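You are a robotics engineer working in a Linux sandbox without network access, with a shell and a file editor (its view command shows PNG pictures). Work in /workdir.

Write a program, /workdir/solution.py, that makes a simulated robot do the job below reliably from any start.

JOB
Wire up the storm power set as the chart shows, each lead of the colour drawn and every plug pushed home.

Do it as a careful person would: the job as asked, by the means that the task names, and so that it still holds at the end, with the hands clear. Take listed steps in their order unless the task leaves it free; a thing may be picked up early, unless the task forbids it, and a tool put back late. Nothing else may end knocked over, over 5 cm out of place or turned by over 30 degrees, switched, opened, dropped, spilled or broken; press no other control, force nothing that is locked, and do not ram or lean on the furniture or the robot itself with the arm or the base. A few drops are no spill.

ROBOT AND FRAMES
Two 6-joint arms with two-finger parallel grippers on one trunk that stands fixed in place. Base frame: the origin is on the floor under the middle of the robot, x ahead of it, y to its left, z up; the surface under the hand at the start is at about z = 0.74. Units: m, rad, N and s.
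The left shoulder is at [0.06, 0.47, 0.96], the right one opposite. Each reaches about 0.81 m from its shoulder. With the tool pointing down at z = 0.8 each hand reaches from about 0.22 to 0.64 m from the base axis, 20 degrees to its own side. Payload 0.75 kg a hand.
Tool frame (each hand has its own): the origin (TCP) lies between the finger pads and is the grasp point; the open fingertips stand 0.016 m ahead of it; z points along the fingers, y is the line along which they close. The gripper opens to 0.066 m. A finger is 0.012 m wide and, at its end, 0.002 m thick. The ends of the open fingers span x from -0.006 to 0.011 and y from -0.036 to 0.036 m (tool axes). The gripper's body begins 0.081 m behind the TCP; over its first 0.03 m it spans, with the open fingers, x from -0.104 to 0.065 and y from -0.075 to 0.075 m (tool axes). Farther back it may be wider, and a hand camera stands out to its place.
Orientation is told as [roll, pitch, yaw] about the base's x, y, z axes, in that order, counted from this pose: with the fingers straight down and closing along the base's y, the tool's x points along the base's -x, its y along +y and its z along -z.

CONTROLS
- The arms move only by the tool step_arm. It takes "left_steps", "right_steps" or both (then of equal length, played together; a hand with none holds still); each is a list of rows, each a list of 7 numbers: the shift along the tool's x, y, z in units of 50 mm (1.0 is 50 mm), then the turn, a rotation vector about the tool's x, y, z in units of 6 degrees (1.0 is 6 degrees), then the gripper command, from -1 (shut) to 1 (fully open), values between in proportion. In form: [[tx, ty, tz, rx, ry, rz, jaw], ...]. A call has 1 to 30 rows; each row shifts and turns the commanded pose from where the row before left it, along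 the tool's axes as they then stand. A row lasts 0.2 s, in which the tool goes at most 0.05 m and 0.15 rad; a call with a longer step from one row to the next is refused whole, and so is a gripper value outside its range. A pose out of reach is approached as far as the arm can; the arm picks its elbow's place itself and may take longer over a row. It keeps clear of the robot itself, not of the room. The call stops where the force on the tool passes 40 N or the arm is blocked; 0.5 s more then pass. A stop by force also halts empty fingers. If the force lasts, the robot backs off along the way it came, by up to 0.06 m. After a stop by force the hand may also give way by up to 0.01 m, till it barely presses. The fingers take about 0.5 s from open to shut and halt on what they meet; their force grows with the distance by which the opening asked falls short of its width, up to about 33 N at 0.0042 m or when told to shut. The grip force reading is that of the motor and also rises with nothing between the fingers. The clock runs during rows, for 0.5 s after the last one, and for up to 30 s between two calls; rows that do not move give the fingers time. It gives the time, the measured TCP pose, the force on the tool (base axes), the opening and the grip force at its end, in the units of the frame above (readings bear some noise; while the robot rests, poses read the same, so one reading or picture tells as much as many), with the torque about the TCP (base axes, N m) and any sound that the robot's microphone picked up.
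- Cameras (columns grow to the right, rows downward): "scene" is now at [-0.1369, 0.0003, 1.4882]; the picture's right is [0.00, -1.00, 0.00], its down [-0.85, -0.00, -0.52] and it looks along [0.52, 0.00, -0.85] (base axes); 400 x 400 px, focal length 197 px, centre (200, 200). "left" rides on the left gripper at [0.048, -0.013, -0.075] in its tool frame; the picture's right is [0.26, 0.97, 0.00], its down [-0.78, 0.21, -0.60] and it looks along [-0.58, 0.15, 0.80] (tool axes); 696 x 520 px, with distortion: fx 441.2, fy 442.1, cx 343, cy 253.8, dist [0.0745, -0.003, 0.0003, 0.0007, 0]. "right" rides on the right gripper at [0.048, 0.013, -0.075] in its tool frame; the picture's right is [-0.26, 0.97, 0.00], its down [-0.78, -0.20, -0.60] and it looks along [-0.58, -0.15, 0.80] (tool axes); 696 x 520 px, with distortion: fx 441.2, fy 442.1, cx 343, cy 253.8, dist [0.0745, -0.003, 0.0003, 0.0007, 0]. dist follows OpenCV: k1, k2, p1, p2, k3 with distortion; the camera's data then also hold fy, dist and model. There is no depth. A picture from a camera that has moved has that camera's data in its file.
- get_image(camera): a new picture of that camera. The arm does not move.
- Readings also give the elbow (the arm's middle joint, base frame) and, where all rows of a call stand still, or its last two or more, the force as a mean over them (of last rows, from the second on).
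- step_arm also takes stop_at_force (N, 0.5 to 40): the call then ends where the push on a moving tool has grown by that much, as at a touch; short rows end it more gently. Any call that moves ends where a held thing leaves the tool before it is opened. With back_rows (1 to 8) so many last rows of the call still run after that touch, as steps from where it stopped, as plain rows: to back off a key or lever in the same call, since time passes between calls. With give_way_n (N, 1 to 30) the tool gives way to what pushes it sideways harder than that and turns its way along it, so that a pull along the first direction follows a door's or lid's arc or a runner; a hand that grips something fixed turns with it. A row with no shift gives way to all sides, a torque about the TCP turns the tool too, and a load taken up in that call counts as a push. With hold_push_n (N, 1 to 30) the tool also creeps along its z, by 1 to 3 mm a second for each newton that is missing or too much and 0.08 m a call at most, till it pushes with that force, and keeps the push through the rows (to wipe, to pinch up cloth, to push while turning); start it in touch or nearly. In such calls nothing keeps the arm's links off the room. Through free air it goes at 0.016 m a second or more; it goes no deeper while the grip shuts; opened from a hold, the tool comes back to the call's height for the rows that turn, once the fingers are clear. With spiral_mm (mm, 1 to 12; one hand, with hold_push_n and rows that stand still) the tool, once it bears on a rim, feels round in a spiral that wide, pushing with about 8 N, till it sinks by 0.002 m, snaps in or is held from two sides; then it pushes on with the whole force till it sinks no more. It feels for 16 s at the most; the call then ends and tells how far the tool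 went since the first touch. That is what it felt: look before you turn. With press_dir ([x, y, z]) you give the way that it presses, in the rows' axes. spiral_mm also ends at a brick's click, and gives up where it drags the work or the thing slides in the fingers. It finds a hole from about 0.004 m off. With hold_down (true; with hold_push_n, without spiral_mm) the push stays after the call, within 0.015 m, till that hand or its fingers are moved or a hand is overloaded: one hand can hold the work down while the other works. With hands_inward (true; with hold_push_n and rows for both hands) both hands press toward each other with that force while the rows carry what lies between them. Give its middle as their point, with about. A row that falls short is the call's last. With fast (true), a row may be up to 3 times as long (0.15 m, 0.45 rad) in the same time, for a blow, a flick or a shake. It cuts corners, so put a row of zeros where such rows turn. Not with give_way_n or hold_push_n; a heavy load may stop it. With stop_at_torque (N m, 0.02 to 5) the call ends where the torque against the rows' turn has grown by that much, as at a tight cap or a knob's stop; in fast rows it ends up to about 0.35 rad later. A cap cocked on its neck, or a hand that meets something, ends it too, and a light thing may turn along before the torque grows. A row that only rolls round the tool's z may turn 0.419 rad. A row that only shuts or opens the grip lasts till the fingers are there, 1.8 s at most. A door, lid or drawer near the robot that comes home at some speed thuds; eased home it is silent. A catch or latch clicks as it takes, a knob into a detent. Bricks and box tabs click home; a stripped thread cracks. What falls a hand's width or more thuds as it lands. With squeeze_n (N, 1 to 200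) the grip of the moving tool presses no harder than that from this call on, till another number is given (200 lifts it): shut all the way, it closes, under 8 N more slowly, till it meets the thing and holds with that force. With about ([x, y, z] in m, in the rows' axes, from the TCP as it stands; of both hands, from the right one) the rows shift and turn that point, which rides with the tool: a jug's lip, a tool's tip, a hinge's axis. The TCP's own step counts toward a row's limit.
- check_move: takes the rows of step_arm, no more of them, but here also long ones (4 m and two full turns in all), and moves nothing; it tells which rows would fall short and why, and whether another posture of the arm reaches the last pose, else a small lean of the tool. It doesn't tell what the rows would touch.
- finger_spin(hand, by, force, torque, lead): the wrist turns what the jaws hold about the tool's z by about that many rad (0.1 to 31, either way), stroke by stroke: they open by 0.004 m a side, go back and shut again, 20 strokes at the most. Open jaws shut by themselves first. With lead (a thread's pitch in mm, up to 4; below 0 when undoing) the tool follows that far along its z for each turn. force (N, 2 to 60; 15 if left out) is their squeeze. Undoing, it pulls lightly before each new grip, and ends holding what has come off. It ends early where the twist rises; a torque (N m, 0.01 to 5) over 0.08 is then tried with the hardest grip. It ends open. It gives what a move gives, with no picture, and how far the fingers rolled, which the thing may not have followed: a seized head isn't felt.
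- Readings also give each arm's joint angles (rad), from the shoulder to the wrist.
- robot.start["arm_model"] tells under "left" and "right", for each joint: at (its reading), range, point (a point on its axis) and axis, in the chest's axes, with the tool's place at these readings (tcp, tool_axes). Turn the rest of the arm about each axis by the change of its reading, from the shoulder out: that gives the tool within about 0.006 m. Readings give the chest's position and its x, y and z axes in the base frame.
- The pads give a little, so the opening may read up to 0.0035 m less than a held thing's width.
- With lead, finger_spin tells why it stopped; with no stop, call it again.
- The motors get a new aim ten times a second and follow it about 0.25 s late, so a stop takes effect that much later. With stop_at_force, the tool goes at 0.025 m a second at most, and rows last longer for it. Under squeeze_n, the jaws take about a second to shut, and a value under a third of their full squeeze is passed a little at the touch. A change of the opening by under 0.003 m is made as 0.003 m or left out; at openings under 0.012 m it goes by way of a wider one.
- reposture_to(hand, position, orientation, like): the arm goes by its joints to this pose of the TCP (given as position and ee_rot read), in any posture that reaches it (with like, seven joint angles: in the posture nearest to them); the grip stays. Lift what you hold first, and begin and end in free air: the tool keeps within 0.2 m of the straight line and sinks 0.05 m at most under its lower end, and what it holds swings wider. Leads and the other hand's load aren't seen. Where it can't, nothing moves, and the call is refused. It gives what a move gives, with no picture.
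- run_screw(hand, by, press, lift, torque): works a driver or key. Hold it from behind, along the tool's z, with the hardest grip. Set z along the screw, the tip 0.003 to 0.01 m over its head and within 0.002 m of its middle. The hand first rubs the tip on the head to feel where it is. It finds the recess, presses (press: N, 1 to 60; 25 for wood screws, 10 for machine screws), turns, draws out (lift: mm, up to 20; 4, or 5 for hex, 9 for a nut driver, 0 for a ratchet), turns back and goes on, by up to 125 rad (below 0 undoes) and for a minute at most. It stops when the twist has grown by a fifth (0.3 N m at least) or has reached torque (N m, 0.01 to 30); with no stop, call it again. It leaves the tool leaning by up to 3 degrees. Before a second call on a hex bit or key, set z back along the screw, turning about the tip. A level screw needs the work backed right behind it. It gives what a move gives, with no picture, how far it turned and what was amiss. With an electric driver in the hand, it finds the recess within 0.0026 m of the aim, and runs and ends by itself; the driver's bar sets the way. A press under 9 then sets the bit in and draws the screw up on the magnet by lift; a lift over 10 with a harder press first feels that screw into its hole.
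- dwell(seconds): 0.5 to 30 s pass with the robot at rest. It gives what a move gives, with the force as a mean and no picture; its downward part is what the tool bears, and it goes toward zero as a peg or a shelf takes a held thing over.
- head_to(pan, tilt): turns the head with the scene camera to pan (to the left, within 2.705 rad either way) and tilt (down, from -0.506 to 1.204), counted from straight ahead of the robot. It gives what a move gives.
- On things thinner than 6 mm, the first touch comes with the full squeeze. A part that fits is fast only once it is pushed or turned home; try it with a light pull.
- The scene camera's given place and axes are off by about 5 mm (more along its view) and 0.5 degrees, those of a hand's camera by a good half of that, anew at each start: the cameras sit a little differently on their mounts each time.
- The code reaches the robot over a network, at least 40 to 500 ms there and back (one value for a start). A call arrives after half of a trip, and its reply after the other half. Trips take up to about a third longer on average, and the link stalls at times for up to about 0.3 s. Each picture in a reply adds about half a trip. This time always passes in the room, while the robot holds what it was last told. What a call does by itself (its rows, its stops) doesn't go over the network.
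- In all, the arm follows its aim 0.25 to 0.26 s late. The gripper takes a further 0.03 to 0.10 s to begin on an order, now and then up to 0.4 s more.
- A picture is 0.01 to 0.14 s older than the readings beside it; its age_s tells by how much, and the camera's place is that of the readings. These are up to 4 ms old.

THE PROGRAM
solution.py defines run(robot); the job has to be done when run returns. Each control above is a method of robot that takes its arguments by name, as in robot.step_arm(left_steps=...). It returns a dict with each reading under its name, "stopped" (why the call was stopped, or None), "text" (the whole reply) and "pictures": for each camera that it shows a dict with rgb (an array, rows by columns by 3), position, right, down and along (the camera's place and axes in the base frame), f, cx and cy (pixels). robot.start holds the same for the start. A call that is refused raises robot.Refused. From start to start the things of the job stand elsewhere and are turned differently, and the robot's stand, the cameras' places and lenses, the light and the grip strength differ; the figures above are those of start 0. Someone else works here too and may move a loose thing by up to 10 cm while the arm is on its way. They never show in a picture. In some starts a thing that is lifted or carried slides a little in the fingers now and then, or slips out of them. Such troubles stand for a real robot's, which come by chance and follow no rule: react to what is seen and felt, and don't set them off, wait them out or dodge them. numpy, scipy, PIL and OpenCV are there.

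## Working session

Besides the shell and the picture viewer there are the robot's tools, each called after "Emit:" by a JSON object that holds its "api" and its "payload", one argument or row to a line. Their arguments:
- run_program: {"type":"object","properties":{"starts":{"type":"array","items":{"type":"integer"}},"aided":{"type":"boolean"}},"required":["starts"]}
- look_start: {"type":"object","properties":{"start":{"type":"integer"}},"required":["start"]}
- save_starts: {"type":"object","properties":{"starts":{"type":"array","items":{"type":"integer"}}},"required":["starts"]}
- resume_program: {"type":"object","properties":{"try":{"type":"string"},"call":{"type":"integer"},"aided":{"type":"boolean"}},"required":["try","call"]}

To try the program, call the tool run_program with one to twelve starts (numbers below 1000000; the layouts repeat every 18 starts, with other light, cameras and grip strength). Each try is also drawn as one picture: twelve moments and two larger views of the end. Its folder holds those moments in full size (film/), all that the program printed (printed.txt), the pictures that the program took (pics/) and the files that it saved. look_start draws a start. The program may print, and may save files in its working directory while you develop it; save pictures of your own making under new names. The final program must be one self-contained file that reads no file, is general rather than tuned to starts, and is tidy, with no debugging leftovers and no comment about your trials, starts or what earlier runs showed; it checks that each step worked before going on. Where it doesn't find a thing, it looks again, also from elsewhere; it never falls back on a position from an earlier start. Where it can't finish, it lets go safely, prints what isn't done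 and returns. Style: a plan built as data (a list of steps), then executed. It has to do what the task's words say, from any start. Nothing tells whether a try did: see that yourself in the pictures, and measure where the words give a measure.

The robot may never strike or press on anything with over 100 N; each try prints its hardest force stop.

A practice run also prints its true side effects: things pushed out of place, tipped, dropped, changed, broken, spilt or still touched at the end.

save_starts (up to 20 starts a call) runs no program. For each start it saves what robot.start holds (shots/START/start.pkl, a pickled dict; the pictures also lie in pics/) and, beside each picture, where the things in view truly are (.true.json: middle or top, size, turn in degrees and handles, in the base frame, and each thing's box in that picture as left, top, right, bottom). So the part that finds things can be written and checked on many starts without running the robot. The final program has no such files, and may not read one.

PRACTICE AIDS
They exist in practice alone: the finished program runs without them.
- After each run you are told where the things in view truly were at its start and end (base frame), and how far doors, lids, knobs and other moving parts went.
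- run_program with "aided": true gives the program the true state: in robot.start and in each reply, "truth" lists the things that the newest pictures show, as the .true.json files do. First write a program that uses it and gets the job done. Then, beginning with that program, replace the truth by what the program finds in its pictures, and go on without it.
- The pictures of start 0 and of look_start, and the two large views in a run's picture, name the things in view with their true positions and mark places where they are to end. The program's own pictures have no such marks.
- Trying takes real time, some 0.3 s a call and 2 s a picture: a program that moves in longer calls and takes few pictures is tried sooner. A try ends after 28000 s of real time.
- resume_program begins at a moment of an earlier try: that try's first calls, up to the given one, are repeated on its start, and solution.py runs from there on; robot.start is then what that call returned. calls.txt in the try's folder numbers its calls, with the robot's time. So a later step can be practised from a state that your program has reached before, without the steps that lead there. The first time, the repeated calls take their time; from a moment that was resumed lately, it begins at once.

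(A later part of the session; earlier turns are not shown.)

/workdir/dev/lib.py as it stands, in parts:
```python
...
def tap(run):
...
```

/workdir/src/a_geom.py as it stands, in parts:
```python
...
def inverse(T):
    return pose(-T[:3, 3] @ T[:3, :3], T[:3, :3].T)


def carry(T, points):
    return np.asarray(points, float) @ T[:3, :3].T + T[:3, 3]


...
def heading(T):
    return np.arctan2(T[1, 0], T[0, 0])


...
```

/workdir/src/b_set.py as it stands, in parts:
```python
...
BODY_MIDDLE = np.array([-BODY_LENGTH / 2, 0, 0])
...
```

```bash
cd /workdir; cat src/head.py src/c_view.py src/d_plug.py
```

```text
from collections import namedtuple

import cv2
import numpy as np
from numpy.linalg import norm
from scipy.linalg import block_diag
from scipy.spatial.transform import Rotation
from scipy.special import ndtr

# ---------------------------------------------------------------- pictures

class View:
    """One picture with its lens; T is the camera's pose in the base frame."""

    def __init__(self, picture):
        self.rgb = np.asarray(picture["rgb"], np.float32)
        self.soft = cv2.GaussianBlur(self.rgb, (0, 0), 0.8)
        self.size = np.array(self.rgb.shape[1::-1])
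        self.f = np.array([picture["f"], picture.get("fy", picture["f"])])
        self.centre = np.array([picture["cx"], picture["cy"]])
        self.dist = np.array(picture.get("dist", np.zeros(5)), float)
        axes = np.array([picture["right"], picture["down"], picture["along"]], float).T
        self.T = self.read = pose(picture["position"], squared_up(axes))
        self.free, self.likeness = np.ones(self.rgb.shape[:2], np.float32), {}

    def project(self, points):
        c = (np.asarray(points, float) - self.T[:3, 3]) @ self.T[:3, :3]
        xy = c[..., :2] / np.maximum(c[..., 2:], 1e-3)
        x, y = xy[..., 0], xy[..., 1]
        r = np.minimum(x * x + y * y, 4)
        k1, k2, p1, p2, _ = self.dist
        skew = np.stack([2 * p1 * x * y + p2 * (r + 2 * x * x), p1 * (r + 2 * y * y) + 2 * p2 * x * y], -1)
        return (xy * (1 + k1 * r + k2 * r * r)[..., None] + skew) * self.f + self.centre

    def rays(self, pixels):
        """Directions through the pixels, in base axes."""
        goal = (np.asarray(pixels, float) - self.centre) / self.f
        flat = cv2.undistortPoints(goal.reshape(-1, 1, 2), np.eye(3), self.dist).reshape(goal.shape)
        return np.concatenate([flat, np.ones_like(flat[..., :1])], -1) @ self.T[:3, :3].T

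    def hull(self, points):
        """Mask of the convex body with these corners; what lies behind the lens is cut off."""
        depth = (points - self.T[:3, 3]) @ self.T[:3, 2] - 0.012
        i, j = np.nonzero(np.outer(depth > 0, depth <= 0))
        cuts = points[i] + (points[j] - points[i]) * (depth[i] / (depth[i] - depth[j]))[:, None]
        points = np.vstack([points[depth > 0], cuts])
        mask = np.zeros(self.rgb.shape[:2], np.uint8)
        if len(points) > 2:
            local = carry(inverse(self.T), points)
            ring = cv2.convexHull((local[:, :2] / local[:, 2:]).astype(np.float32))[:, 0]
            ring = np.linspace(ring, np.roll(ring, -1, 0), 16, axis=1).reshape(-1, 2)
            outline = self.project(carry(self.T, np.c_[ring, np.ones(len(ring))]))
            cv2.fillPoly(mask, [outline.round().astype(np.int32)], 1)
        return mask

    def hide(self, points, margin):
        self.free = self.free * (1 - cv2.dilate(self.hull(points), disc(margin)))

    def sees(self, points):
        return sample(self.free, self.project(points)) > 0.9


def disc(radius):
    return cv2.getStructuringElement(cv2.MORPH_ELLIPSE, (2 * radius + 1, 2 * radius + 1))


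def sample(image, pixels):
    """The image's values at any array of pixels; zero outside it."""
    flat = pixels.reshape(-1, 2).clip(-9, 9999).astype(np.float32)
    padded = np.vstack([flat, np.zeros((-len(flat) % 256, 2), np.float32)]).reshape(-1, 256, 2)
    values = cv2.remap(image, padded, None, cv2.INTER_LINEAR).reshape((-1,) + image.shape[2:])
    return values[:len(flat)].reshape(pixels.shape[:-1] + image.shape[2:])


def grid(*spans):
    return np.stack(np.meshgrid(*spans, indexing="ij"), -1)


# ---------------------------------------------------------------- sockets

def socket_zones(yz, kind, blur):
    """Shares of hole, coloured disc, white rims and device face at points of a socket's face."""
    r = norm(yz, axis=-1)
    if kind == "usb":
        hole = np.maximum(abs(yz[..., 0]) - 0.0068, abs(yz[..., 1]) - 0.003)
    else:
        hole = r - (0.0025 if kind == "banana" else 0.00325)
    a, b, c, d = (ndtr(edge / blur) for edge in (hole, hole - 0.0005, r - 0.01056, r - 0.01157))
    return np.stack([1 - a, b - c, a - b + c - d, d], -1)


def spot_socket(view, socket, guess, reach):
    """Best match of the socket's look on the face within reach of the guess, with its score."""
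    step, half = 0.0007, 19
    span = np.arange(-int(reach / step) - half, int(reach / step) + half + 1) * step
    yz = grid(span, span)
    pixels = view.project(carry(guess, np.concatenate([0 * yz[..., :1], yz], -1)))
    face = np.sqrt(cv2.GaussianBlur(sample(view.rgb, pixels), (0, 0), 0.7))
    inner = np.arange(-half, half + 1) * step
    paints = np.array([PAINT[name] for name in ("hole", socket.colour, "white", socket.device)])
    look = np.sqrt(socket_zones(grid(inner, inner), socket.kind, 0.0006) @ paints).astype(np.float32)
    score = cv2.matchTemplate(face, look, cv2.TM_CCOEFF_NORMED)
    i, j = np.unravel_index(score.argmax(), score.shape)
    return guess @ pose([0, span[i + half], span[j + half]]), score[i, j]


def fit_socket(view, socket, guess, spread):
    """Fit the socket's rings to the pixels. Gives its pose, that pose's covariance (shift, pitch
    and yaw in its own axes) and the share of the picture's variance explained; None if unseen."""
    rim = view.project(carry(guess, grid([0], [-0.018, 0.018], [-0.018, 0.018]).reshape(-1, 3)))
    low, high = rim.min(0).astype(int).clip(0), np.minimum(rim.max(0).astype(int), view.size)
    if min(high - low) < 10:
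        return None
    window = np.s_[low[1]:high[1], low[0]:high[0]]
    rays = view.rays(grid(np.arange(low[1], high[1]), np.arange(low[0], high[0]))[..., ::-1])

    def placed(x):
        return guess @ pose(x[:3], rot([0, x[3], x[4]]))

    def on_face(x, rays):
        T = placed(x)
        eye, along = carry(inverse(T), view.T[:3, 3]), rays @ T[:3, :3]
        return eye[1:] - along[..., 1:] * (eye[0] / along[..., :1])

    x, steps, spread = np.zeros(6), np.array([2e-5] * 3 + [1e-3] * 2 + [0.02]), np.r_[spread, 0.3]
    for smooth in (2.5, 1.2, 0, 0):
        r = norm(on_face(x, rays), axis=-1)
        used = (r < (0.015 if smooth > 2 else 0.013)) & (view.free[window] > 0.5)
        if used.sum() < 150:
            return None
        pixel = np.maximum(np.hypot(*np.gradient(r))[used], 1e-5)
        seen = (cv2.GaussianBlur(view.rgb[window], (0, 0), smooth) if smooth else view.rgb[window])[used]
        weight, used_rays = np.ones(len(seen)), rays[used]

        def zones(x):
            return socket_zones(on_face(x, used_rays), socket.kind, pixel * np.hypot(smooth, 0.7 * np.exp(x[5])))

        for _ in range(3):
            B = zones(x)
            to_paints = np.linalg.solve((B.T * weight) @ B + 1e-3 * np.eye(4), B.T * weight)
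            paints = to_paints @ seen
            error = seen - B @ paints
            J = np.stack([(zones(x + s) - B) @ paints / s.sum() for s in np.diag(steps)], -1).reshape(len(B), -1)
            J = (J - B @ (to_paints @ J)).reshape(-1, 3, 6)
            weight = 1 / (1 + (norm(error, axis=1) / 25) ** 2)
            Jw = (J * weight[:, None, None]).reshape(-1, 6) / 20 ** 2
            H = Jw.T @ J.reshape(-1, 6) + np.diag(spread ** -2)
            x = x + np.linalg.solve(H, Jw.T @ error.ravel() - x / spread ** 2)
    return placed(x), np.linalg.inv(H)[:5, :5], 1 - np.sum(error ** 2) / np.sum((seen - seen.mean(0)) ** 2)


def find_row(view):
    """Rough pose of the row of devices in the scene picture: the blue controller, with the yellow
    lamp to its left. None if they don't show."""
    tint = view.rgb / (view.rgb.sum(-1, keepdims=True) + 30)
    tint = tint - np.median(tint, (0, 1))
    blue = ((tint[..., 2] - tint[..., 0]) / 0.2).clip(0, 1)
    yellow = ((tint[..., 1] - tint[..., 2]) / 0.2).clip(0, 1)
    across = np.linspace(-0.115, 0.115, 12)
    parts = [(blue, 1, grid([0.01, 0.03, 0.05], across, [0.035])),
             (blue, 1, grid([0], across, [-0.025, 0.025])),
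             (blue, -1, grid([-0.02], across, [-SOCKET_HEIGHT])),
             (blue, -1, grid([0.02], [-0.155, 0.155], [-0.02, 0.02])),
             (yellow, 1, grid([0], SOCKETS["lamp"].y + np.array([-0.025, 0, 0.025]), [-0.02, 0.02]))]
    places = grid(np.arange(0.3, 0.75, 0.005), np.arange(-0.35, 0.35, 0.005), [TABLE_Z + SOCKET_HEIGHT]).reshape(-1, 3)
    score = sum(sign * np.mean([sample(image, view.project(places + p)) for p in points.reshape(-1, 3)], 0)
                for image, sign, points in parts)
    return pose(places[score.argmax()]) if score.max() > 1.2 else None


# ---------------------------------------------------------------- calibration

class Calibration:
    """Where the row stands, and how far each arm's joints and camera are from their readings,
    fitted to all the sockets seen so far."""

    ROW = [0.03, 0.03, 0.003, 0.06]
    ARM = [0.015] * 3 + [0.05] * 3 + [0.003] * 3 + [0.006] * 3 + [0.004] + [0.002] * 3

    def __init__(self, chains, row):
        self.chains, self.first_row, self.sightings = chains, row, []
        self.spread = np.r_[self.ROW, self.ARM, self.ARM]
        self.x = np.zeros(len(self.spread))
        self.parts = {"left": np.s_[4:20], "right": np.s_[20:36]}

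    def row(self, x=None):
        x = self.x if x is None else x
        return self.first_row @ pose(x[:3], turned(yaw=x[3]))

    def socket(self, name, x=None):
        return self.row(x) @ pose([0, SOCKETS[name].y, 0])

    def table(self):
        return self.row()[2, 3] - SOCKET_HEIGHT

    def tool(self, hand, q, x=None):
        """True pose of the tool at the joint readings q."""
        own = (self.x if x is None else x)[self.parts[hand]]
        return shifted(self.chains[hand].forward(q + own[:6]), own[13:16])

    def joints(self, hand, T):
        """Joint readings at which the tool truly has the pose T; None out of reach."""
        own = self.x[self.parts[hand]]
        q = self.chains[hand].solve(shifted(T, -own[13:16]))
        return None if q is None else q - own[:6]

    def camera(self, hand, q, mount, x=None):
        return self.tool(hand, q, x) @ mount @ nudge((self.x if x is None else x)[self.parts[hand]][6:12])

    def add(self, view, found):
        """Take in the sockets found in a view: name -> (pose, covariance)."""
        seen = [(name, inverse(view.T) @ T, C + np.diag([3e-4, 2e-4, 2e-4, 0.005, 0.005]) ** 2)
                for name, (T, C) in found.items()]
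        shared = np.vstack([self.sway(T, view) for T, _ in found.values()])
        noise = block_diag(*[C for _, _, C in seen]) + shared @ shared.T
        self.sightings.append((view.hand, view.q, view.mount, seen, np.linalg.inv(np.linalg.cholesky(noise))))
        for _ in range(3 if len(self.sightings) < 8 else 1):
            self.improve()

    @staticmethod
    def sway(T, view):
        """How the unmodelled play of the arm in one view shows in a socket's measured pose."""
        lever = (T[:3, 3] - view.tool[:3, 3]) @ T[:3, :3]
        J = np.eye(6)
        J[:3, 3:] = np.cross(np.eye(3), lever).T
        return J[[0, 1, 2, 4, 5]] * ([0.0007] * 3 + [0.005] * 3)

    def misfit(self, sighting, x):
        hand, q, mount, seen, whiten = sighting
        camera, errors = self.camera(hand, q, mount, x), []
        for name, T, _ in seen:
            T = inverse(self.socket(name, x)) @ camera @ shifted(T, T[:3, 3] * x[self.parts[hand]][12])
            errors += [*T[:3, 3], -T[2, 0], T[1, 0]]
        return whiten @ errors

    def improve(self):
        H, g = np.diag(self.spread ** -2), self.x / self.spread ** 2
        for sighting in self.sightings:
            error = self.misfit(sighting, self.x)
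            J = np.zeros((len(error), len(self.x)))
            for i in np.r_[0:4, self.parts[sighting[0]]]:
                J[:, i] = (self.misfit(sighting, self.x + 1e-5 * np.eye(len(self.x))[i]) - error) / 1e-5
            weight = 1 / (1 + np.mean(error ** 2) / 9) if len(self.sightings) > 4 else 1
            H, g = H + weight * J.T @ J, g + weight * J.T @ error
        self.x = self.x - np.linalg.solve(H, g)


# ---------------------------------------------------------------- plugs

Plug = namedtuple("Plug", "colour kind T score")


def middle(plug):
    return carry(plug.T, BODY_MIDDLE)


def ring(x, radius):
    a = np.linspace(0, 2 * np.pi, 20, endpoint=False)
    return np.c_[np.full(20, x), radius * np.cos(a), radius * np.sin(a)]


def plug_parts(colour, kind):
    """Corner points of four convex parts: body, strain relief, pin and the start of the lead.
    The shaded rim of a coloured plug doesn't show as its colour, so that looks a little smaller."""
    size, inset = KINDS[kind], 0.0 if colour == "white" else 0.0002
    bevel = 0.0027 - inset
    ball = np.vstack([ring(bevel * np.sin(a), bevel * np.cos(a)) for a in np.linspace(0, np.pi / 2, 4)])
    inner = np.sign(ball + 1e-9) * (np.array([BODY_LENGTH / 2, size.half_width, HALF_HEIGHT]) - bevel - inset)
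    body = np.vstack([(ball + inner) * [end, 1, 1] for end in (-1, 1)]) + BODY_MIDDLE
    r, tip = size.pin_half_width - 0.0002, size.pin_length
    if kind == "usb":
        pin = grid([0, tip - 0.0015], [-r, r], [-size.pin_half_height, size.pin_half_height]).reshape(-1, 3)
    else:
        pin = np.vstack([ring(0, r), ring(tip - 0.003, r), ring(tip, 0.0006)])
    return [body, np.vstack([ring(-BODY_LENGTH, 0.0042 - inset), ring(-BODY_LENGTH - 0.01, 0.0028 - inset)]), pin,
            np.vstack([ring(-BODY_LENGTH - 0.009, 0.0022), ring(-BODY_LENGTH - 0.022, 0.003)])]


PARTS = {(s.colour, s.kind): plug_parts(s.colour, s.kind) for s in SOCKETS.values()}


def likeness(view, colour):
    """Picture of how much each pixel is of this colour: about 0 on the table and 1 on a plug."""
    if colour not in view.likeness:
        r, g, b = cv2.split(view.rgb / view.grey)
        measure = {"red": lambda: (r - g) / 0.7, "green": lambda: (g - np.maximum(r, b)) / 0.35, "gold": lambda: (g - b) / 0.45,
                   "black": lambda: (1 - np.maximum(r, g)) / 0.55, "white": lambda: (np.minimum(r, g) - 1) / 0.3}
        view.likeness[colour] = measure[colour]()
    return view.likeness[colour]


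def outline(view, T, parts):
    """Points on the plug's outline (plug axes), their outward normals in the picture and their parts."""
    spacing = max(1.5, 0.0008 * view.f[0] / norm(T[:3, 3] - view.T[:3, 3]))
    rims = []
    for points in parts:
        pixels = view.project(carry(T, points))
        order = cv2.convexHull(pixels.astype(np.float32), returnPoints=False)[:, 0]
        along = np.roll(pixels[order], -1, 0) - pixels[order]
        length = np.maximum(norm(along, axis=1), 1e-9)
        rims.append((points[order], pixels[order], along[:, ::-1] * [1, -1] / length[:, None], length))
    found = []
    for part, (points, _, normals, length) in enumerate(rims[:3]):
        ends = np.cumsum(length)
        at = np.arange(spacing / 2, ends[-1], spacing)[:300]
        i = np.searchsorted(ends, at)
        points = points[i] + (np.roll(points, -1, 0) - points)[i] * (1 - (ends[i] - at) / length[i])[:, None]
        pixels, keep = view.project(carry(T, points)), np.ones(len(at), bool)
        for _, corners, outward, _ in rims[:part] + rims[part + 1:]:
            keep &= (pixels @ outward.T - np.sum(corners * outward, 1)).max(1) > 1
        found.append((points[keep], normals[i][keep], np.full(keep.sum(), part)))
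    return [np.concatenate(column) for column in zip(*found)]


def colour_steps(view, plug, probes, part):
    """How much the plug's own colours fall off outward along each line of probes."""
    metal = likeness(view, "gold" if plug.kind == "banana" else "black")
    across = np.where(part[:, None] == 2, sample(metal, probes), sample(likeness(view, plug.colour), probes))
    drop = across[:, :-6] - across[:, 6:]
    return drop if plug.kind == "banana" else np.where(part[:, None] == 2, abs(drop), drop)


def any_steps(view, plug, probes, part):
    """How much the picture changes along each line of probes: for a white plug in the hand's shadow."""
    across = np.log(sample(view.soft, probes) + 25)
    return np.tanh(norm(across[:, :-6] - across[:, 6:], axis=-1) / 0.6) * 0.8


def fit_plug(view, plug, spread, windows=(4, 3, 2, 1.2, 0.7, 0.4), steps=colour_steps):
    """Draw the plug's outline onto the edges in the picture. The spread says how far it may shift
    and turn, in its own axes; the score of the result is the share of outline that shows."""
    to_middle, spread = pose(BODY_MIDDLE), np.asarray(spread, float)

    def placed(x):
        return plug.T @ to_middle @ nudge(x) @ inverse(to_middle)

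    x = np.zeros(6)
    scale = view.f[0] / norm(middle(plug) - view.T[:3, 3])
    for window in np.maximum(np.array(windows) * 0.001 * scale, 2.0):
        points, normals, part = outline(view, placed(x), PARTS[plug[:2]])
        pixels = view.project(carry(placed(x), points))
        shown = np.minimum(sample(view.free, pixels + 2 * normals), sample(view.free, pixels - 2 * normals)) > 0.9
        if shown.sum() < 0.2 * len(shown) + 10:
            return plug._replace(score=0.0)
        hidden = np.bincount(part[~shown], minlength=3)
        points, normals, part, pixels = points[shown], normals[shown], part[shown], pixels[shown]
        offsets = np.arange(-2 * int(window) - 4, 2 * int(window) + 5) / 2
        drop, offsets = steps(view, plug, pixels[:, None] + normals[:, None] * offsets[:, None], part), offsets[3:-3]
        rows = np.arange(len(drop))
        best = (drop * np.exp(-0.5 * (offsets / window) ** 2))[:, 1:-1].argmax(1) + 1
        low, top, high = drop[rows, best - 1], drop[rows, best], drop[rows, best + 1]
        error = offsets[best] + (0.25 * (high - low) / np.maximum(2 * top - low - high, 1e-3)).clip(-0.5, 0.5)
        strength = ((top - 0.05) / 0.25).clip(0, 1)
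        trust = strength * np.where((part == 2) & (plug.kind != "banana"), 0.3, 1)
        moved = view.project([carry(placed(x + step), points) for step in 1e-5 * np.eye(6)])
        J = np.sum((moved - pixels) * normals, -1).T / 1e-5
        step = np.zeros(6)
        for _ in range(3):
            weight = trust / (1 + ((error - J @ step) / (0.5 * window)) ** 2) / max(1.0, 0.3 * window) ** 2
            step = np.linalg.solve((J.T * weight) @ J + np.diag(spread ** -2), (J.T * weight) @ error - x / spread ** 2)
        x = x + step
    agree = strength * np.exp(-0.5 * ((error - J @ step) / max(0.9, 0.0003 * scale)) ** 2)
    shares = (np.bincount(part, agree, 3) + 0.5 * hidden + 0.5) / (np.bincount(part, minlength=3) + hidden + 1)
    score = shares @ ([0.5, 0.25, 0.25] if plug.kind == "banana" else [0.6, 0.3, 0.1])
    if steps is colour_steps:
        inside = view.project(carry(placed(x), grid(np.linspace(-0.034, -0.003, 12), [-0.002, 0.002], [0])))
        filled = np.percentile(sample(likeness(view, plug.colour), inside), 70)
        score *= np.clip(filled / (0.25 if plug.colour == "white" else 0.6), 0, 1)
    return plug._replace(T=placed(x), score=score)


def right_way_round(view, plug):
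    """Above zero where the lead's colour goes on behind the body rather than before it."""
    ahead = np.arange(0.003, 0.017, 0.002)
    paint, ends = likeness(view, plug.colour).clip(0, 1), []
    for places in (-BODY_LENGTH - ahead, ahead):
        points = carry(plug.T, grid(places, [-0.0012, 0.0012], [0]))
        shown = view.sees(points)
        ends.append(np.mean(np.where(shown, sample(paint, view.project(points)), 0.5)))
    return ends[0] - ends[1]


def blobs(image):
    """How much each place of a millimetre map stands out from all sides as a plug's body does,
    and the heading, within half a turn, at which it does so most."""
    def moved(layer, by):
        return cv2.warpAffine(layer, np.array([[1, 0, -by[1]], [0, 1, -by[0]]]), layer.shape[::-1])

    soft, scores = cv2.GaussianBlur(cv2.resize(image, None, fx=0.5, fy=0.5, interpolation=cv2.INTER_AREA), (0, 0), 1.3), []
    for yaw in np.arange(12) * np.pi / 12:
        along, across = turned(yaw=yaw)[:2, :2].T / 2
        inside = (soft + moved(soft, 8 * along) + moved(soft, -8 * along)) / 3
        around = [(moved(soft, a * along + b * across) + moved(soft, c * along + d * across)) / 2
                  for a, b, c, d in ((7, 15, -7, 15), (7, -15, -7, -15), (24, 6, 24, -6), (-24, 6, -24, -6))]
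        scores.append(inside - 0.5 * np.max(around, 0) - 0.5 * np.mean(around, 0))
    return np.max(scores, 0), np.argmax(scores, 0) * np.pi / 12


LYING = [0.006, 0.006, 0.002, 0.12, 0.08, 0.3]
KINDS_OF = {colour: sorted({s.kind for s in SOCKETS.values() if s.colour == colour})
            for colour in ("red", "black", "green", "white")}


def top_view(view, colour, places):
    """Likeness to the colour at places on the table, less its slow changes. Only what has that colour
    at a plug's top and at its bottom counts, and thin gaps, as from a lead lying across, are bridged."""
    shown = sample(view.free * view.table, view.project(places)) > 0.9
    image, low, high = (np.where(shown, sample(likeness(view, colour), view.project(places + [0, 0, z])), 0)
                        .astype(np.float32) for z in (0, -0.004, 0.004))
    coarse = cv2.medianBlur((image[::4, ::4] * 50 + 128).clip(0, 255).astype(np.uint8), 13)
    ground = cv2.resize((coarse.astype(np.float32) - 128) / 50, image.shape[::-1])
    image = np.min([cv2.morphologyEx(layer, cv2.MORPH_CLOSE, disc(3)) for layer in (image, low, high)], 0)
    return np.where(shown, image - ground, 0).clip(0, 1).astype(np.float32)


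def find_plugs(view, colour, places, expected=()):
    """The plugs of a colour that lie within a millimetre grid of places at the height of their axes."""
    (best, yaws), places = blobs(top_view(view, colour, places)), places[::2, ::2]
    plugs = [settle(view, plug, places[0, 0, 2]) for plug in expected if view.sees(middle(plug))]
    ahead = places[1, 0] - places[0, 0]
    for _ in range(6):
        i, j = np.unravel_index(best.argmax(), best.shape)
        if best[i, j] < 0.35:
            break
        best[max(i - 5, 0):i + 6, max(j - 5, 0):j + 6] = 0
        yaw = yaws[i, j] + np.arctan2(ahead[1], ahead[0])
        guesses = [Plug(colour, KINDS_OF[colour][0], pose(places[i, j], turned(yaw=yaw + flip)) @ pose(-BODY_MIDDLE), 0)
                   for flip in (0, np.pi)]
        if all(norm(places[i, j] - middle(plug)) > 0.013 or plug.score < 0.75 for plug in plugs):
            fits = [fit_plug(view, guess, LYING, (4, 3, 1.5)) for guess in guesses]
            fits.sort(key=lambda fit: -fit.score - 0.2 * right_way_round(view, fit))
            for fit in fits:
                if fit.score > 0.25:
                    plugs.append(settle(view, fit, places[i, j, 2]))
                    if plugs[-1].score > 0.75:
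                        break
    return distinct(plugs)


def distinct(plugs):
    """The plausible fits, and of those that overlap the best."""
    plugs = sorted((plug for plug in plugs if plug.score > 0.55), key=lambda plug: -plug.score)
    return [plug for k, plug in enumerate(plugs) if all(norm(middle(plug) - middle(p)) > 0.012 for p in plugs[:k])]


def settle(view, plug, height):
    """The best fit of any kind of this colour, starting from lying flat near the plug's pose."""
    eye = view.T[:3, 3]
    flat = pose(eye + (middle(plug) - eye) * (height - eye[2]) / (middle(plug) - eye)[2], turned(yaw=heading(plug.T)))
    best = plug._replace(score=0.0)
    for slide in (0, 0.005, -0.005):
        for kind in KINDS_OF[plug.colour]:
            guess = Plug(plug.colour, kind, flat @ pose([slide, 0, 0] - BODY_MIDDLE), 0)
            best = max(best, fit_plug(view, guess, LYING), key=lambda fit: fit.score)
        if best.score > 0.8:
            break
    return best
```

```bash
cd /workdir; cat dev/lib.py; cat dev/t19.py; cat dev/t16.py; cat dev/v1.py; ls runs | tail -20; ls shots | head -40
```

```text
import pickle,time,glob,json,sys,os
os.environ['OPENBLAS_NUM_THREADS']='1'
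for _f in ['/workdir/src/head.py']+sorted(glob.glob('/workdir/src/[a-y]_*.py')): exec(compile(open(_f).read(),_f,'exec'))
np.set_printoptions(precision=2,suppress=True,linewidth=170)
def start_of(n): return pickle.load(open(f'/workdir/shots/{n}/start.pkl','rb'))
def show(ims,cols=2,name='a',gamma=0.8):
    ims=[np.ascontiguousarray((255*(np.clip(i,0,255)/255.)**gamma).astype('uint8')) for i in ims]
    while len(ims)%cols: ims.append(ims[0]*0)
    cv2.imwrite(f'/workdir/v/{name}.png',np.vstack([np.hstack(ims[j:j+cols]) for j in range(0,len(ims),cols)])[:,:,::-1])
def tap(run):
    out=[]
    with open(f'/workdir/runs/{run}/tap.pkl','rb') as f:
        while True:
            try: out.append(pickle.load(f))
            except Exception: break
    files=sorted([f for f in glob.glob(f'/workdir/runs/{run}/pics/*.png') if not os.path.basename(f).startswith('000')],key=lambda f:int(os.path.basename(f).split('_')[0]))
    F=dict(zip([e['n'] for e in out if e['tag']=='call' and e['m']=='get_image'],files))
    for e in out: e['file']=F.get(e['n'])
    return out
def getview(run,e):
    v=View.__new__(View); v.__dict__.update(e['view']); v.n=e['n']; v.likeness={}
    v.rgb=cv2.imread(e['file'])[:,:,::-1].astype('float32'); v.free=np.ones(v.rgb.shape[:2],'float32'); v.soft=cv2.GaussianBlur(v.rgb,(0,0),0.8)
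    for f in fingers(FINGER,v.width): v.hide(carry(v.tool,f),3)
    return v
def cell(cal):
    c=Cell.__new__(Cell); c.cal=cal; c.greys={}; c.plugged=set(); return c
def getcal(T,upto=None):
    e=[e for e in T if e['tag']=='look']; cal=Calibration({h:Chain(T[0]['reply'],h) for h in('left','right')},e[0]['row'])
    cal.x=[e for e in T if e['tag'] in('look','sockets') and (upto is None or e['n']<=upto)][-1]['x']; return cal
def replace(v,cal): v.tool=cal.tool(v.hand,v.q); v.T=cal.camera(v.hand,v.q,v.mount); return v
def draw(im,v,p,col=(0,255,255),k=1,o=(0,0)):
    P,n,_=outline(v,p.T,PARTS[p[:2]])
    for u in ((v.project(carry(p.T,P))-o+.5)*k-.5).round().astype(int):
        if 0<=u[0]<im.shape[1] and 0<=u[1]<im.shape[0]: im[u[1],u[0]]=col
def crop(v,p,size=160,span=0.035,text=''):
    u=v.project(middle(p)); r=span*441/norm(middle(p)-v.T[:3,3]); k=size/(2*r); o=u-r
    im=cv2.warpAffine(v.rgb,np.array([[k,0,(.5-o[0])*k-.5],[0,k,(.5-o[1])*k-.5]]),(size,size),flags=cv2.INTER_CUBIC); draw(im,v,p,k=k,o=o)
    im=im[::-1,::-1].copy(); cv2.putText(im,text,(1,11),0,.38,(255,255,0)); return im
def looks(run):
    T=tap(run); L={e['n']:e for e in T if e['tag']=='look'}; return T,L
def hcrop(v,p=None,size=(300,330),k=1.5,text='',extra=None):
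    c=v.project(carry(v.tool,[-0.006,0,0.008])); o=c-np.array(size)/k/2
    im=cv2.warpAffine(v.rgb,np.array([[k,0,(.5-o[0])*k-.5],[0,k,(.5-o[1])*k-.5]]),size,flags=cv2.INTER_CUBIC)
    if p is not None: draw(im,v,p,k=k,o=o)
    if extra is not None:
        for u in ((v.project(extra)-o+.5)*k-.5).round().astype(int):
            if 0<=u[0]<im.shape[1] and 0<=u[1]<im.shape[0]: im[u[1],u[0]]=(255,0,255)
    im=im[::-1,::-1].copy(); cv2.putText(im,text,(1,11),0,.42,(255,255,0)); return im
def plot(rows,W=1500,H=150,name='a'):
    out=[]
    for series in rows:
        im=np.full((H,W,3),255,'uint8'); lo=min(np.nanmin(s) for s in series); hi=max(np.nanmax(s) for s in series)+1e-9
        Y=lambda y:int(H-6-(y-lo)/(hi-lo)*(H-12)); st=10**np.floor(np.log10(hi-lo)); st=st if (hi-lo)/st>3 else st/2
        for g in np.arange(np.ceil(lo/st)*st,hi,st): cv2.line(im,(30,Y(g)),(W,Y(g)),(215,215,215)); cv2.putText(im,'%g'%round(g,6),(0,Y(g)+4),0,.35,(0,0,0))
        for s,c in zip(series,[(200,0,0),(0,0,200),(0,150,0),(0,0,0),(200,0,200),(0,160,160)]):
            P=np.array([[35+i*(W-40)/max(len(s)-1,1),Y(y)] for i,y in enumerate(s)]).astype('int32'); cv2.polylines(im,[P],False,c)
            for p in P: cv2.circle(im,tuple(map(int,p)),1,c,-1)
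        im[-1]=0; out.append(im)
    cv2.imwrite(f'/workdir/v/{name}.png',np.vstack(out))
exec(open('/workdir/dev/lib.py').read())
L=pickle.load(open('/workdir/dev/layouts.pkl','rb'))
class R: pass
for st,(row,pl) in L.items():
    r=R(); r.start=start_of(st); c=Planner(r); c.cal=Calibration({n:h.chain for n,h in c.hands.items()},row)
    t0=time.time(); H={}
    for n in SOCKETS:
        c.plugged={m for m in SOCKETS if m!=n}; H[n]=c.holds(n)
    o=['%s:%s'%(n[:3]+n[-1],'%s%.2f/%.1f'%(h[0][1].name[0],h[0][2],h[0][0]) if h else 'NONE') for n,h in H.items() if not h or h[0][0]>0.7]
    c.plugged=set()
    for col,kind,T in pl:
        p=carry(inverse(row),carry(T,BODY_MIDDLE)); 
        for n,s in SOCKETS.items():
            if s.colour==col and s.kind==kind and (kind!='banana' or s.y*p[1]>0):
                cost,g=c.direct_grasp(T,kind,H[n])
                if cost>1.2+H[n][0][0] if H[n] else True:
                    o.append('%s(%d,%d,%d)>%s %.1f'%(col[0],p[0]*1e3,p[1]*1e3,np.degrees(heading(T)),n,cost)+(' [%.2f %.2f %.1f]'%g[1:] if g else ''))
    print(st,(row[:2,3]*1e3).round(),'; '.join(o),'%.0fs'%(time.time()-t0))
from lib import *
ims=[];S=[];t0=time.time();nv=0;miss=[]
for st in map(int,sys.argv[1].split(',')):
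    run=f'010_start{st}'; T=tap(run); cal=getcal(T); c=cell(cal); tr=[t for t in T[0]['reply']['truth'] if 'plug' in t['name']]; D=[]
    for a,b in zip(T,T[2:]):
        if a['tag']!='survey': continue
        v=replace(getview(run,b),cal); c.mark_table(v); nv+=1
        y=carry(inverse(cal.row()),v.T[:3,3])[1]; pl=c.table_grid(); j=int((y+0.62)*1000); pl=pl[:,max(j-250,0):j+250]; F=[]
        for col in KINDS_OF:
            for p in find_plugs(v,col,pl):
                m=carry(p.T,[(KINDS[p.kind].pin_length-0.038)/2,0,0]); t=min(tr,key=lambda t:norm(t['centre']-m)); d=m-t['centre']; F.append(p)
                ok=norm(d)<0.015 and t['name']==col+' plug'; dy=np.degrees(wrap(heading(p.T)-np.radians(t['yaw']+90)))
                good=ok and abs(dy)<10 and (t['size'][0]>0.015)==(p.kind=='usb')
                if good: S.append(p.score); D.append(np.r_[d*1e3,dy])
                if (ok and not good) or p.score<0.72: ims.append(crop(v,p,text=f'{st}.{v.n} {col[0]}{p.kind[:3]} {p.score:.2f} {"ok" if good else "BAD" if ok else "?"}'))
        for t in tr:
            P=pose(np.array(t['centre'])+[0,0,0.002],turned(yaw=np.radians(t['yaw']+90)))@pose([0.012,0,0])
            if v.sees(carry(P,grid([-.04,.012],[-.01,.01],[0]))).all() and norm(P[:3,3]-v.T[:3,3])<0.38 and not any(norm(p.T[:3,3]-P[:3,3])<0.035 for p in F):
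                ims.append(crop(v,Plug('red','barrel',P,0),text=f'{st}.{v.n} MISS'))
    print(st,len(D),np.mean(D,0),np.std(D,0))
print(np.percentile(S,[0,5,25,50,75]),(time.time()-t0)/nv,len(ims)); show(ims[:80],10)
# v1.py run:n,n,.. run:n.. -> montage of looks with found plugs
from lib import *
ims=[]; k=float(os.environ.get('K',0.62))
for a in sys.argv[1:]:
    run,ns=a.split(':'); run=run.replace('s','_start') if 'start' not in run else run; T,L=looks(run)
    for n in map(int,ns.split(',')):
        n=max(m for m in L if m<=n); v=getview(run,L[n]); im=v.rgb.copy()
        for e in T:
            if e['n']==n and e['tag']=='found':
                for p in e['plugs']: draw(im,v,Plug(*p))
                if 'wanted' in e: cv2.circle(im,tuple(map(int,v.project(middle(Plug(*e['wanted']))))),5,(255,0,255),-1)
        im=cv2.resize(im[::-1,::-1],None,fx=k,fy=k,interpolation=cv2.INTER_AREA); cv2.putText(im,'%s %d'%(run,n),(2,14),0,.5,(255,255,0)); ims.append(im)
show(ims,int(os.environ.get('C',3)))
010_start7
010_start8
011_start1
011_start12
011_start8
012_start8
013_start1
014_start1
015_start1
016_start1
017_start12
018_start8
019_start8
020_start1
020_start12
020_start16
020_start8
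021_start1
022_start0
023_start0
0
1
10
11
12
13
14
15
16
17
2
3
4
5
6
7
8
9
```

```bash
cd /workdir; ls runs/020_start8 runs/020_start8/film | head -40; cat runs/020_start8/log.txt | cut -c1-200 | head -120; ls runs/*.png 2>/dev/null | tail
```

```text
runs/020_start8:
calls.txt
film
film.png
log.txt
pics
printed.txt
solution.py
tap.pkl

runs/020_start8/film:
00_0s.png
01_13s.png
02_26s.png
03_47s.png
04_61s.png
05_85s.png
06_98s.png
07_116s.png
08_133s.png
09_163s.png
10_182s.png
11_203s.png
[0] ##### find_devices [] 0.0 0.0
[4] ##### calibrate ['left'] 2.1 4.2
[14] ##### survey ['left'] 22.6 4.2
[20] ##### calibrate ['right'] 35.6 4.2
[31] ##### survey ['right'] 40.1 57.3
[39] ##### connect [Lead(colour='white', ends=('LAMP', 'lamp'))] 40.1 75.4
[39] ===== lamp
[42] near left (0.5, 0.2, 0.0) barrel 0.90 moved 1 turn 0.03 [-58.32 -31.24 -33.84] -87.0
[45] down [ 3.3   0.3   2.28 -0.81 -5.35  0.24] [-7.8 10.3  4.6]
[46] width 11.9 ['barrel']
[48]   held 0.81 [ 1.09 -0.74 -2.54] [ 1.42 -0.72  0.4 ] w 11.9
[48]   for lamp cost 0.00 roll 0.00
[50]   at -45.0 [-43.83  -0.92   5.54] [-4.3  3.8  2.2]
[52]   held 0.79 [-0.03 -0.42  0.01] [ 1.84 -1.31  0.03] w 11.9
[52]   socket 0.98 [-2.99 -0.64  0.47] [0.27 0.03 0.11]
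[52]   at -30.0 [-27.79  -1.36  -0.77] [-4.7  5.3  1.2]
[54]   held 0.75 [-0.15  0.11  0.18] [1.97 0.09 0.23] w 11.9
[54]   socket 0.99 [ 2.26  0.37 -0.8 ] [0.44 0.06 0.22]
[54]   at -15.0 [-18.62   1.68   0.93] [-4.9  2.7  2.8]
[55]   at -6.0 [-5.95 -0.76  0.42] [-4.8  4.3  0.9]
[56]   enter [3.66 0.69 0.07] [-8.1  5.6  3. ] False
[57]   push 8 [6.51 0.45 0.04] [ 0.16  0.21 -0.26] [-12.52   5.55   2.16] False
[58]   push 15 [9.98 0.44 0.01] [ 0.02 -0.09  0.18] [-18.18   5.32   2.52] False
[59]   push 21 [12.02  0.43  0.14] [ 0.03 -0.32  0.01] [-14.27   0.57  -3.27] True
[61]   eased [11.93  0.59  0.14] [ 1.4  0.1 -1.3]
[64]   seated ('0.84', array([-1.1 , -0.21,  0.73]))
[64] ===== LAMP
[67] near right (0.35, 0, 0.0) usb 0.85 moved 2 turn 0.02 [-103.93  -35.24  -34.26] -87.0
[70] down [ 0.45 -0.47 -0.25  2.12  2.94 -3.35] [1.4 4.4 8.1]
[71] width 14.8 ['usb']
[73]   held 0.70 [-0.43  0.9  -2.09] [-0.01  3.61  0.19] w 14.8
[73]   for LAMP cost 0.00 roll 0.00
[75]   at -45.0 [-42.79   1.62   7.49] [-4.7 -6.   0.9]
[77]   held 0.84 [0.74 0.87 1.54] [-0.44 -2.29 -0.32] w 14.8
[77]   socket 0.98 [-0.57 -0.1  -0.16] [0.17 0.02 0.08]
[77]   at -30.0 [-28.84   0.32   1.75] [-4.  -7.3  0.7]
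[79]   held 0.82 [-0.51  0.05  0.37] [-0.74 -0.54 -0.28] w 14.8
[79]   socket 0.98 [-1.66  0.32  0.76] [0.3  0.05 0.16]
[79]   at -15.0 [-13.92  -1.1   -1.21] [-4.7 -7.7  0.4]
[80]   at -6.0 [-6.7  -1.07 -0.28] [-4.  -5.7  1.4]
[81]   enter [ 2.55 -0.36  0.17] [-6.5 -8.6  1.7] False
[82]   push 8 [5.66 0.08 0.39] [0.09 0.36 0.02] [-13.27  -6.54   2.07] False
[83]   push 15 [ 6.78 -0.24  0.49] [-0.12  0.37 -0.17] [-18.    -5.49   1.38] False
[84]   push 21 [11.17 -0.8   0.49] [ 0.36 -0.02 -0.11] [-14.16   4.44  -2.01] True
[86]   eased [10.94 -0.58  0.46] [-1.8 -3.1 -0.7]
[89]   seated ('0.79', array([0.11, 0.07, 0.46]))
[89] ##### connect [Lead(colour='black', ends=('SUN-', 'solar -'))] 116.0 148.0
[89] ===== SUN-
[92] near left (0.6, -0.3, 3.141592653589793) banana 0.84 moved 2 turn 0.05 [-59.61 208.13 -33.14] -113.0
[95] down [-0.07 -1.56  3.64 -3.87 -0.5  -2.38] [-2.5 -2.7  7.8]
[96] width 11.9 ['banana']
[97] lay down 0.66 [-110.   320.   -33.5] -92.0 (0.6, 0, 3.141592653589793)
[103] ===== SUN-
[106] TROUBLE the black plug isn't where it was
[108] ===== SUN-
[111] TROUBLE the black plug isn't where it was
[113] ===== SUN-
[115] TROUBLE the left arm stopped: out of reach
[117] REFUSED step_arm 1.0272727272727273 is not a number from -1 to 1
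```

View /workdir/start0/pics/000_scene.png

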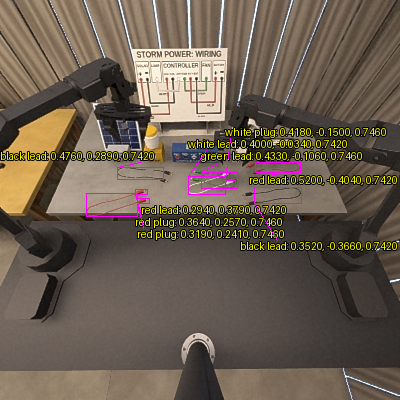

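View /workdir/runs/020_start8/film.png

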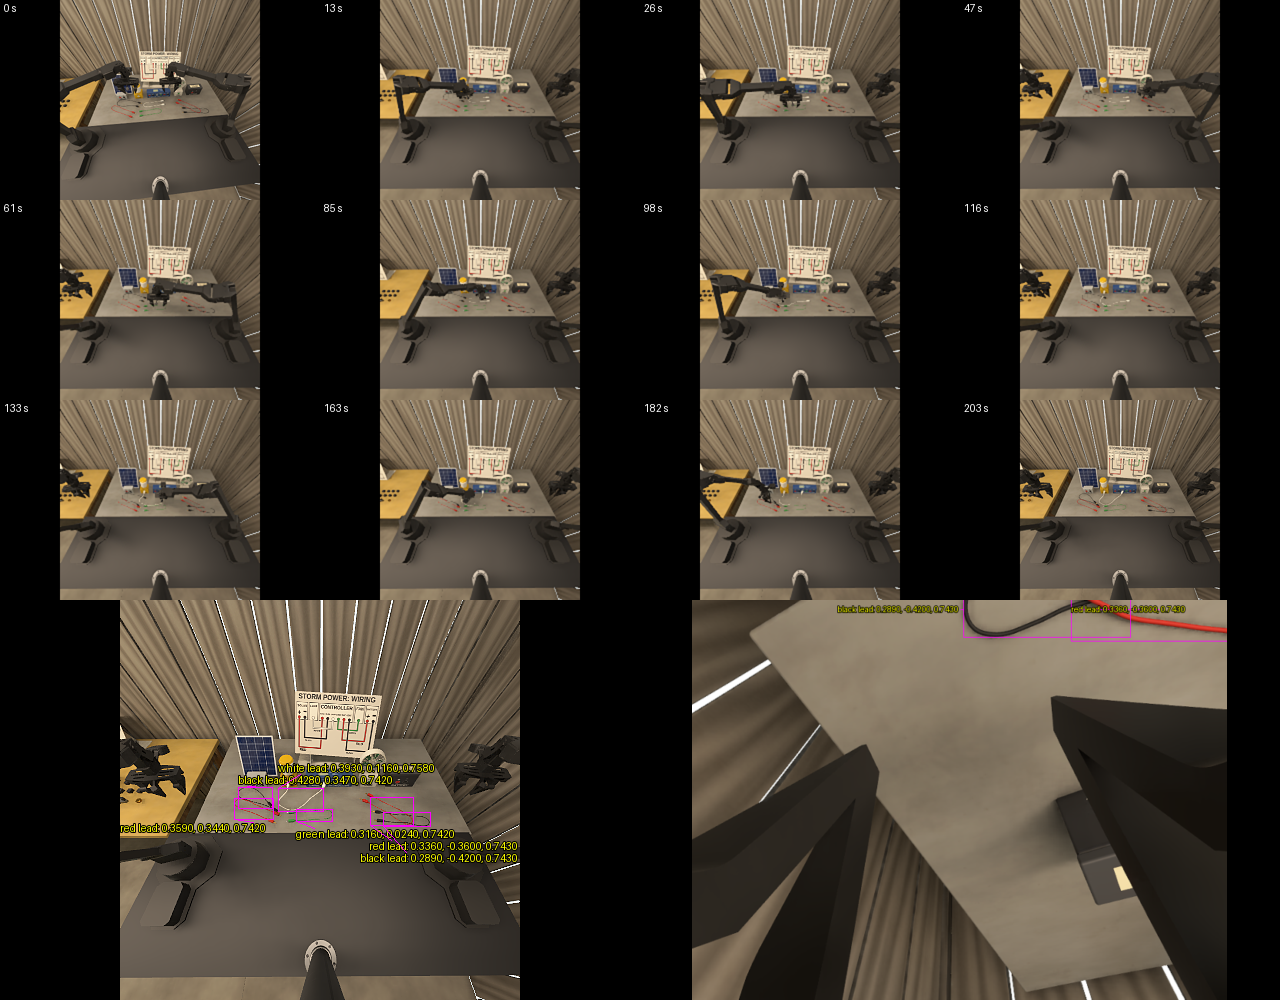

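```bash
cd /workdir/dev; python3 - <<'E'
exec(open('lib.py').read())
L=pickle.load(open('layouts.pkl','rb'))
for st,(row,pl) in L.items():
    o=[]
    for col,kind,T in pl:
        p=carry(inverse(row),carry(T,BODY_MIDDLE))
        o.append('%s%s(%d,%d,%d)'%(col[0],'U' if kind=='usb' else '',p[0]*1e3,p[1]*1e3,np.degrees(heading(T))))
    print(st,(row[:2,3]*1e3).round(),' '.join(o))
E
```

```text
0 [540.   6.] r(-174,255,-70) r(-219,240,-70) g(-106,4,77) g(-59,-7,77) b(-64,142,-111) b(-109,160,-111) r(-63,-293,119) r(-20,-268,119) w(-78,-138,-69) wU(-123,-155,-70)
1 [495.  -7.] r(-172,272,-71) r(-218,256,-71) g(-159,19,83) b(-78,247,-89) b(-126,245,-89) r(-102,-178,83) r(-55,-183,83) w(-51,15,-112) wU(-96,32,-112)
2 [546.  53.] r(-189,171,-86) r(-237,170,-90) g(-214,54,72) g(-168,40,72) b(-97,193,-76) b(-132,157,-62) r(-104,-166,101) r(-57,-157,101) w(-52,-46,-127) wU(-90,-18,-127)
3 [490. -48.] r(-193,236,-77) r(-240,225,-77) b(-100,226,-75) b(-147,214,-75) r(-29,-266,119) w(-41,-97,-79) wU(-88,-106,-79) b(-201,-260,96) b(-153,-254,96)
4 [540. -51.] r(-201,222,-89) r(-249,223,-89) g(-204,91,95) g(-156,95,95) b(-40,170,-95) b(-88,174,-95) r(-136,-201,94) r(-88,-199,94) w(-81,-69,-83) wU(-129,-75,-83)
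5 [491. -49.] r(-204,179,-81) r(-252,172,-81) g(-217,80,96) b(-35,265,-70) b(-80,248,-70) r(-80,-181,103) r(-33,-170,103) w(-61,25,-116) wU(-104,46,-116) b(-191,-187,126)
6 [ 500. -149.] r(-206,227,-84) r(-256,224,-82) g(-128,-5,87) b(-106,181,-59) b(-148,158,-61) r(-91,-208,123) b(-236,-165,81)
7 [546.   3.] r(-181,171,-95) r(-229,175,-95) g(-243,-34,70) g(-198,-51,70) b(-75,147,-104) b(-122,159,-104) r(-111,-186,107) r(-64,-172,107) w(-51,-92,-121) wU(-92,-66,-121)
8 [495. -51.] r(-173,260,-117) r(-216,281,-117) g(-167,191,95) b(-62,208,-113) b(-107,226,-113) r(-98,-183,58) r(-62,-214,59) w(-57,-31,-86) wU(-105,-35,-87) b(-213,-236,84)
9 [550. -10.] r(-189,227,-81) g(-212,-18,80) b(-68,251,-114) b(-112,270,-114) w(-48,-130,-102) wU(-95,-119,-102) b(-235,-174,80) b(-188,-182,80)
10 [ 505. -105.] r(-209,250,-102) r(-250,262,-111) g(-239,133,109) g(-194,149,109) b(-91,201,-83) b(-137,192,-85) r(-100,-151,64) r(-57,-173,62) w(-117,9,-91) wU(-166,11,-91)
11 [560.  10.] g(-202,-41,76) b(-108,213,-117) b(-151,235,-117) r(-158,-256,114) w(-63,-80,-55) wU(-101,-108,-55) b(-254,-243,94) b(-206,-240,94)
12 [ 545. -105.] r(-202,194,-77) g(-187,66,105) b(-85,251,-57) b(-125,225,-58) r(-135,-233,91) r(-87,-232,91) w(-63,-109,-79) wU(-109,-118,-79) b(-254,-152,86) b(-206,-155,86)
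13 [510. -95.] b(-45,116,-126) b(-84,145,-126) r(-134,-239,90) r(-86,-239,90) w(-45,-129,-91) wU(-93,-127,-91) b(-221,-259,89) b(-173,-259,89)
14 [ 550. -105.] r(-198,187,-88) r(-246,186,-88) g(-255,70,84) g(-207,64,84) b(-51,145,-108) b(-96,160,-108) r(-155,-156,95) r(-107,-152,95) w(-64,1,-64) wU(-107,-19,-64)
15 [ 560. -115.] r(-207,219,-90) r(-254,220,-95) g(-246,-27,117) g(-203,-5,117) b(-67,254,-63) b(-109,231,-65) r(-95,-199,128) r(-58,-169,128) w(-51,-88,-105) wU(-97,-76,-105)
16 [535. -90.] r(-186,167,-63) g(-214,-5,90) g(-166,-5,90) b(-22,187,-105) b(-68,199,-105) r(-54,-164,112) r(-9,-146,112) w(-56,-26,-104) wU(-103,-15,-104) b(-221,-230,81)
17 [540.  45.] r(-174,180,-118) b(-42,195,-114) b(-86,215,-114) r(-127,-251,117) w(-111,-15,-120) wU(-152,8,-120) b(-194,-167,79) b(-146,-175,79)
```

```bash
cd /workdir/dev; python3 - <<'E'
exec(open('lib.py').read())
import collections
K=collections.Counter()
for run in ['020_start1','020_start8','020_start12','020_start16','021_start1']:
    for e in tap(run):
        if e['tag']=='call':
            r=e['reply']
            for k in r: K[(e['m'],k)]+=1
            if r.get('heard') or r.get('stopped'): print(run,e['n'],e['m'],repr(r.get('heard')),r.get('stopped'))
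print([k for k in K if k[0]=='get_image']); print([(k[1],n) for k,n in K.items() if k[0]=='step_arm'])
E
grep -n -i "usb\|LAMP\|width" ../runs/020_start1/log.txt ../runs/020_start12/log.txt ../runs/020_start16/log.txt | cut -c1-170 | head -50
```

```text
020_start1 64 step_arm 'snap' None
020_start1 91 step_arm 'snap' None
020_start1 117 step_arm 'snap' None
020_start8 59 step_arm 'snap' None
020_start8 84 step_arm 'snap' None
020_start12 78 step_arm 'snap' None
020_start16 75 step_arm 'snap' None
../runs/020_start1/log.txt:6:[41] ##### connect [Lead(colour='white', ends=('LAMP', 'lamp'))] 52.3 93.5
../runs/020_start1/log.txt:7:[41] ===== LAMP
../runs/020_start1/log.txt:11:[50] width 12.1 ['barrel']
../runs/020_start1/log.txt:13:[52]   for lamp cost 0.60 roll 0.60
../runs/020_start1/log.txt:29:[69] ===== LAMP
../runs/020_start1/log.txt:30:[71] near left (0.35, 0.1, 0.0) usb 0.74 moved 39 turn 0.24 [-110.83   61.17  -34.39] -100.0
../runs/020_start1/log.txt:31:[73] near left (0.35, 0, 0.0) usb 0.86 moved 2 turn 0.01 [-110.92   62.56  -33.72] -99.0
../runs/020_start1/log.txt:33:[77] width 14.8 ['usb']
../runs/020_start1/log.txt:35:[79]   for LAMP cost 0.00 roll 0.00
../runs/020_start1/log.txt:57:[104] width 12.1 ['banana']
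../runs/020_start12/log.txt:6:[39] ##### connect [Lead(colour='white', ends=('LAMP', 'lamp'))] 45.4 85.9
../runs/020_start12/log.txt:7:[39] ===== lamp
../runs/020_start12/log.txt:10:[45] width 11.9 ['barrel']
../runs/020_start12/log.txt:12:[52] ===== lamp
../runs/020_start12/log.txt:14:[57] ===== LAMP
../runs/020_start12/log.txt:15:[60] near right (0.35, 0, 0.0) usb 0.85 moved 2 turn 0.00 [-109.3  -123.65  -34.01] -78.0
../runs/020_start12/log.txt:17:[64] width 14.9 ['usb']
../runs/020_start12/log.txt:19:[66]   for LAMP cost 0.00 roll 0.00
../runs/020_start12/log.txt:35:[85] search Lead(colour='white', ends=('LAMP', 'lamp')) 0 0 1
../runs/020_start12/log.txt:36:[85] ===== lamp
../runs/020_start12/log.txt:39:[91] width 11.9 ['barrel']
../runs/020_start12/log.txt:41:[93]   for lamp cost inf roll -0.60
../runs/020_start12/log.txt:43:[99] ===== lamp
../runs/020_start12/log.txt:46:[109] search Lead(colour='white', ends=('LAMP', 'lamp')) 0 0 1
../runs/020_start12/log.txt:47:[109] ===== lamp
../runs/020_start12/log.txt:49:[115] search Lead(colour='white', ends=('LAMP', 'lamp')) 0 0 1
../runs/020_start12/log.txt:50:[115] ===== lamp
../runs/020_start12/log.txt:52:[121] search Lead(colour='white', ends=('LAMP', 'lamp')) 0 0 1
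../runs/020_start12/log.txt:53:[121] ===== lamp
../runs/020_start12/log.txt:59:[139] search Lead(colour='white', ends=('LAMP', 'lamp')) 0 0 1
../runs/020_start12/log.txt:60:[139] ===== lamp
../runs/020_start12/log.txt:62:[145] search Lead(colour='white', ends=('LAMP', 'lamp')) 0 0 1
../runs/020_start12/log.txt:63:[145] ===== lamp
../runs/020_start12/log.txt:67:[157] search Lead(colour='white', ends=('LAMP', 'lamp')) 0 0 1
../runs/020_start12/log.txt:68:[157] ===== lamp
../runs/020_start16/log.txt:6:[39] ##### connect [Lead(colour='white', ends=('LAMP', 'lamp'))] 41.0 76.7
../runs/020_start16/log.txt:7:[39] ===== lamp
../runs/020_start16/log.txt:10:[45] width 12.0 ['barrel']
../runs/020_start16/log.txt:12:[52] ===== lamp
../runs/020_start16/log.txt:16:[61] width 12.0 ['barrel']
../runs/020_start16/log.txt:18:[63]   for lamp cost 0.33 roll 0.00
../runs/020_start16/log.txt:34:[80] ===== LAMP
../runs/020_start16/log.txt:35:[83] near right (0.27, 0, 0.0) usb 0.62 moved 33 turn 0.34 [-100.78   25.27  -33.96] -122.0
../runs/020_start16/log.txt:36:[85] near right (0.0, 0, 0) usb 0.93 moved 1 turn 0.01 [-100.42   26.26  -33.03] -122.0
../runs/020_start16/log.txt:38:[89] width 15.1 ['usb']
../runs/020_start16/log.txt:40:[96] ===== LAMP
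../runs/020_start16/log.txt:41:[98] near right (0.35, 0, 0.0) usb 0.77 moved 6 turn 0.69 [-110.24   -5.45  -35.94] -109.0
../runs/020_start16/log.txt:44:[104] width 12.0 ['barrel']
../runs/020_start16/log.txt:46:[111] ===== LAMP
../runs/020_start16/log.txt:50:[119] width 12.0 ['barrel']Traceback (most recent call last):
  File "<stdin>", line 5, in <module>
  File "<string>", line 12, in tap
FileNotFoundError: [Errno 2] No such file or directory: '/workdir/runs/021_start1/tap.pkl'
```

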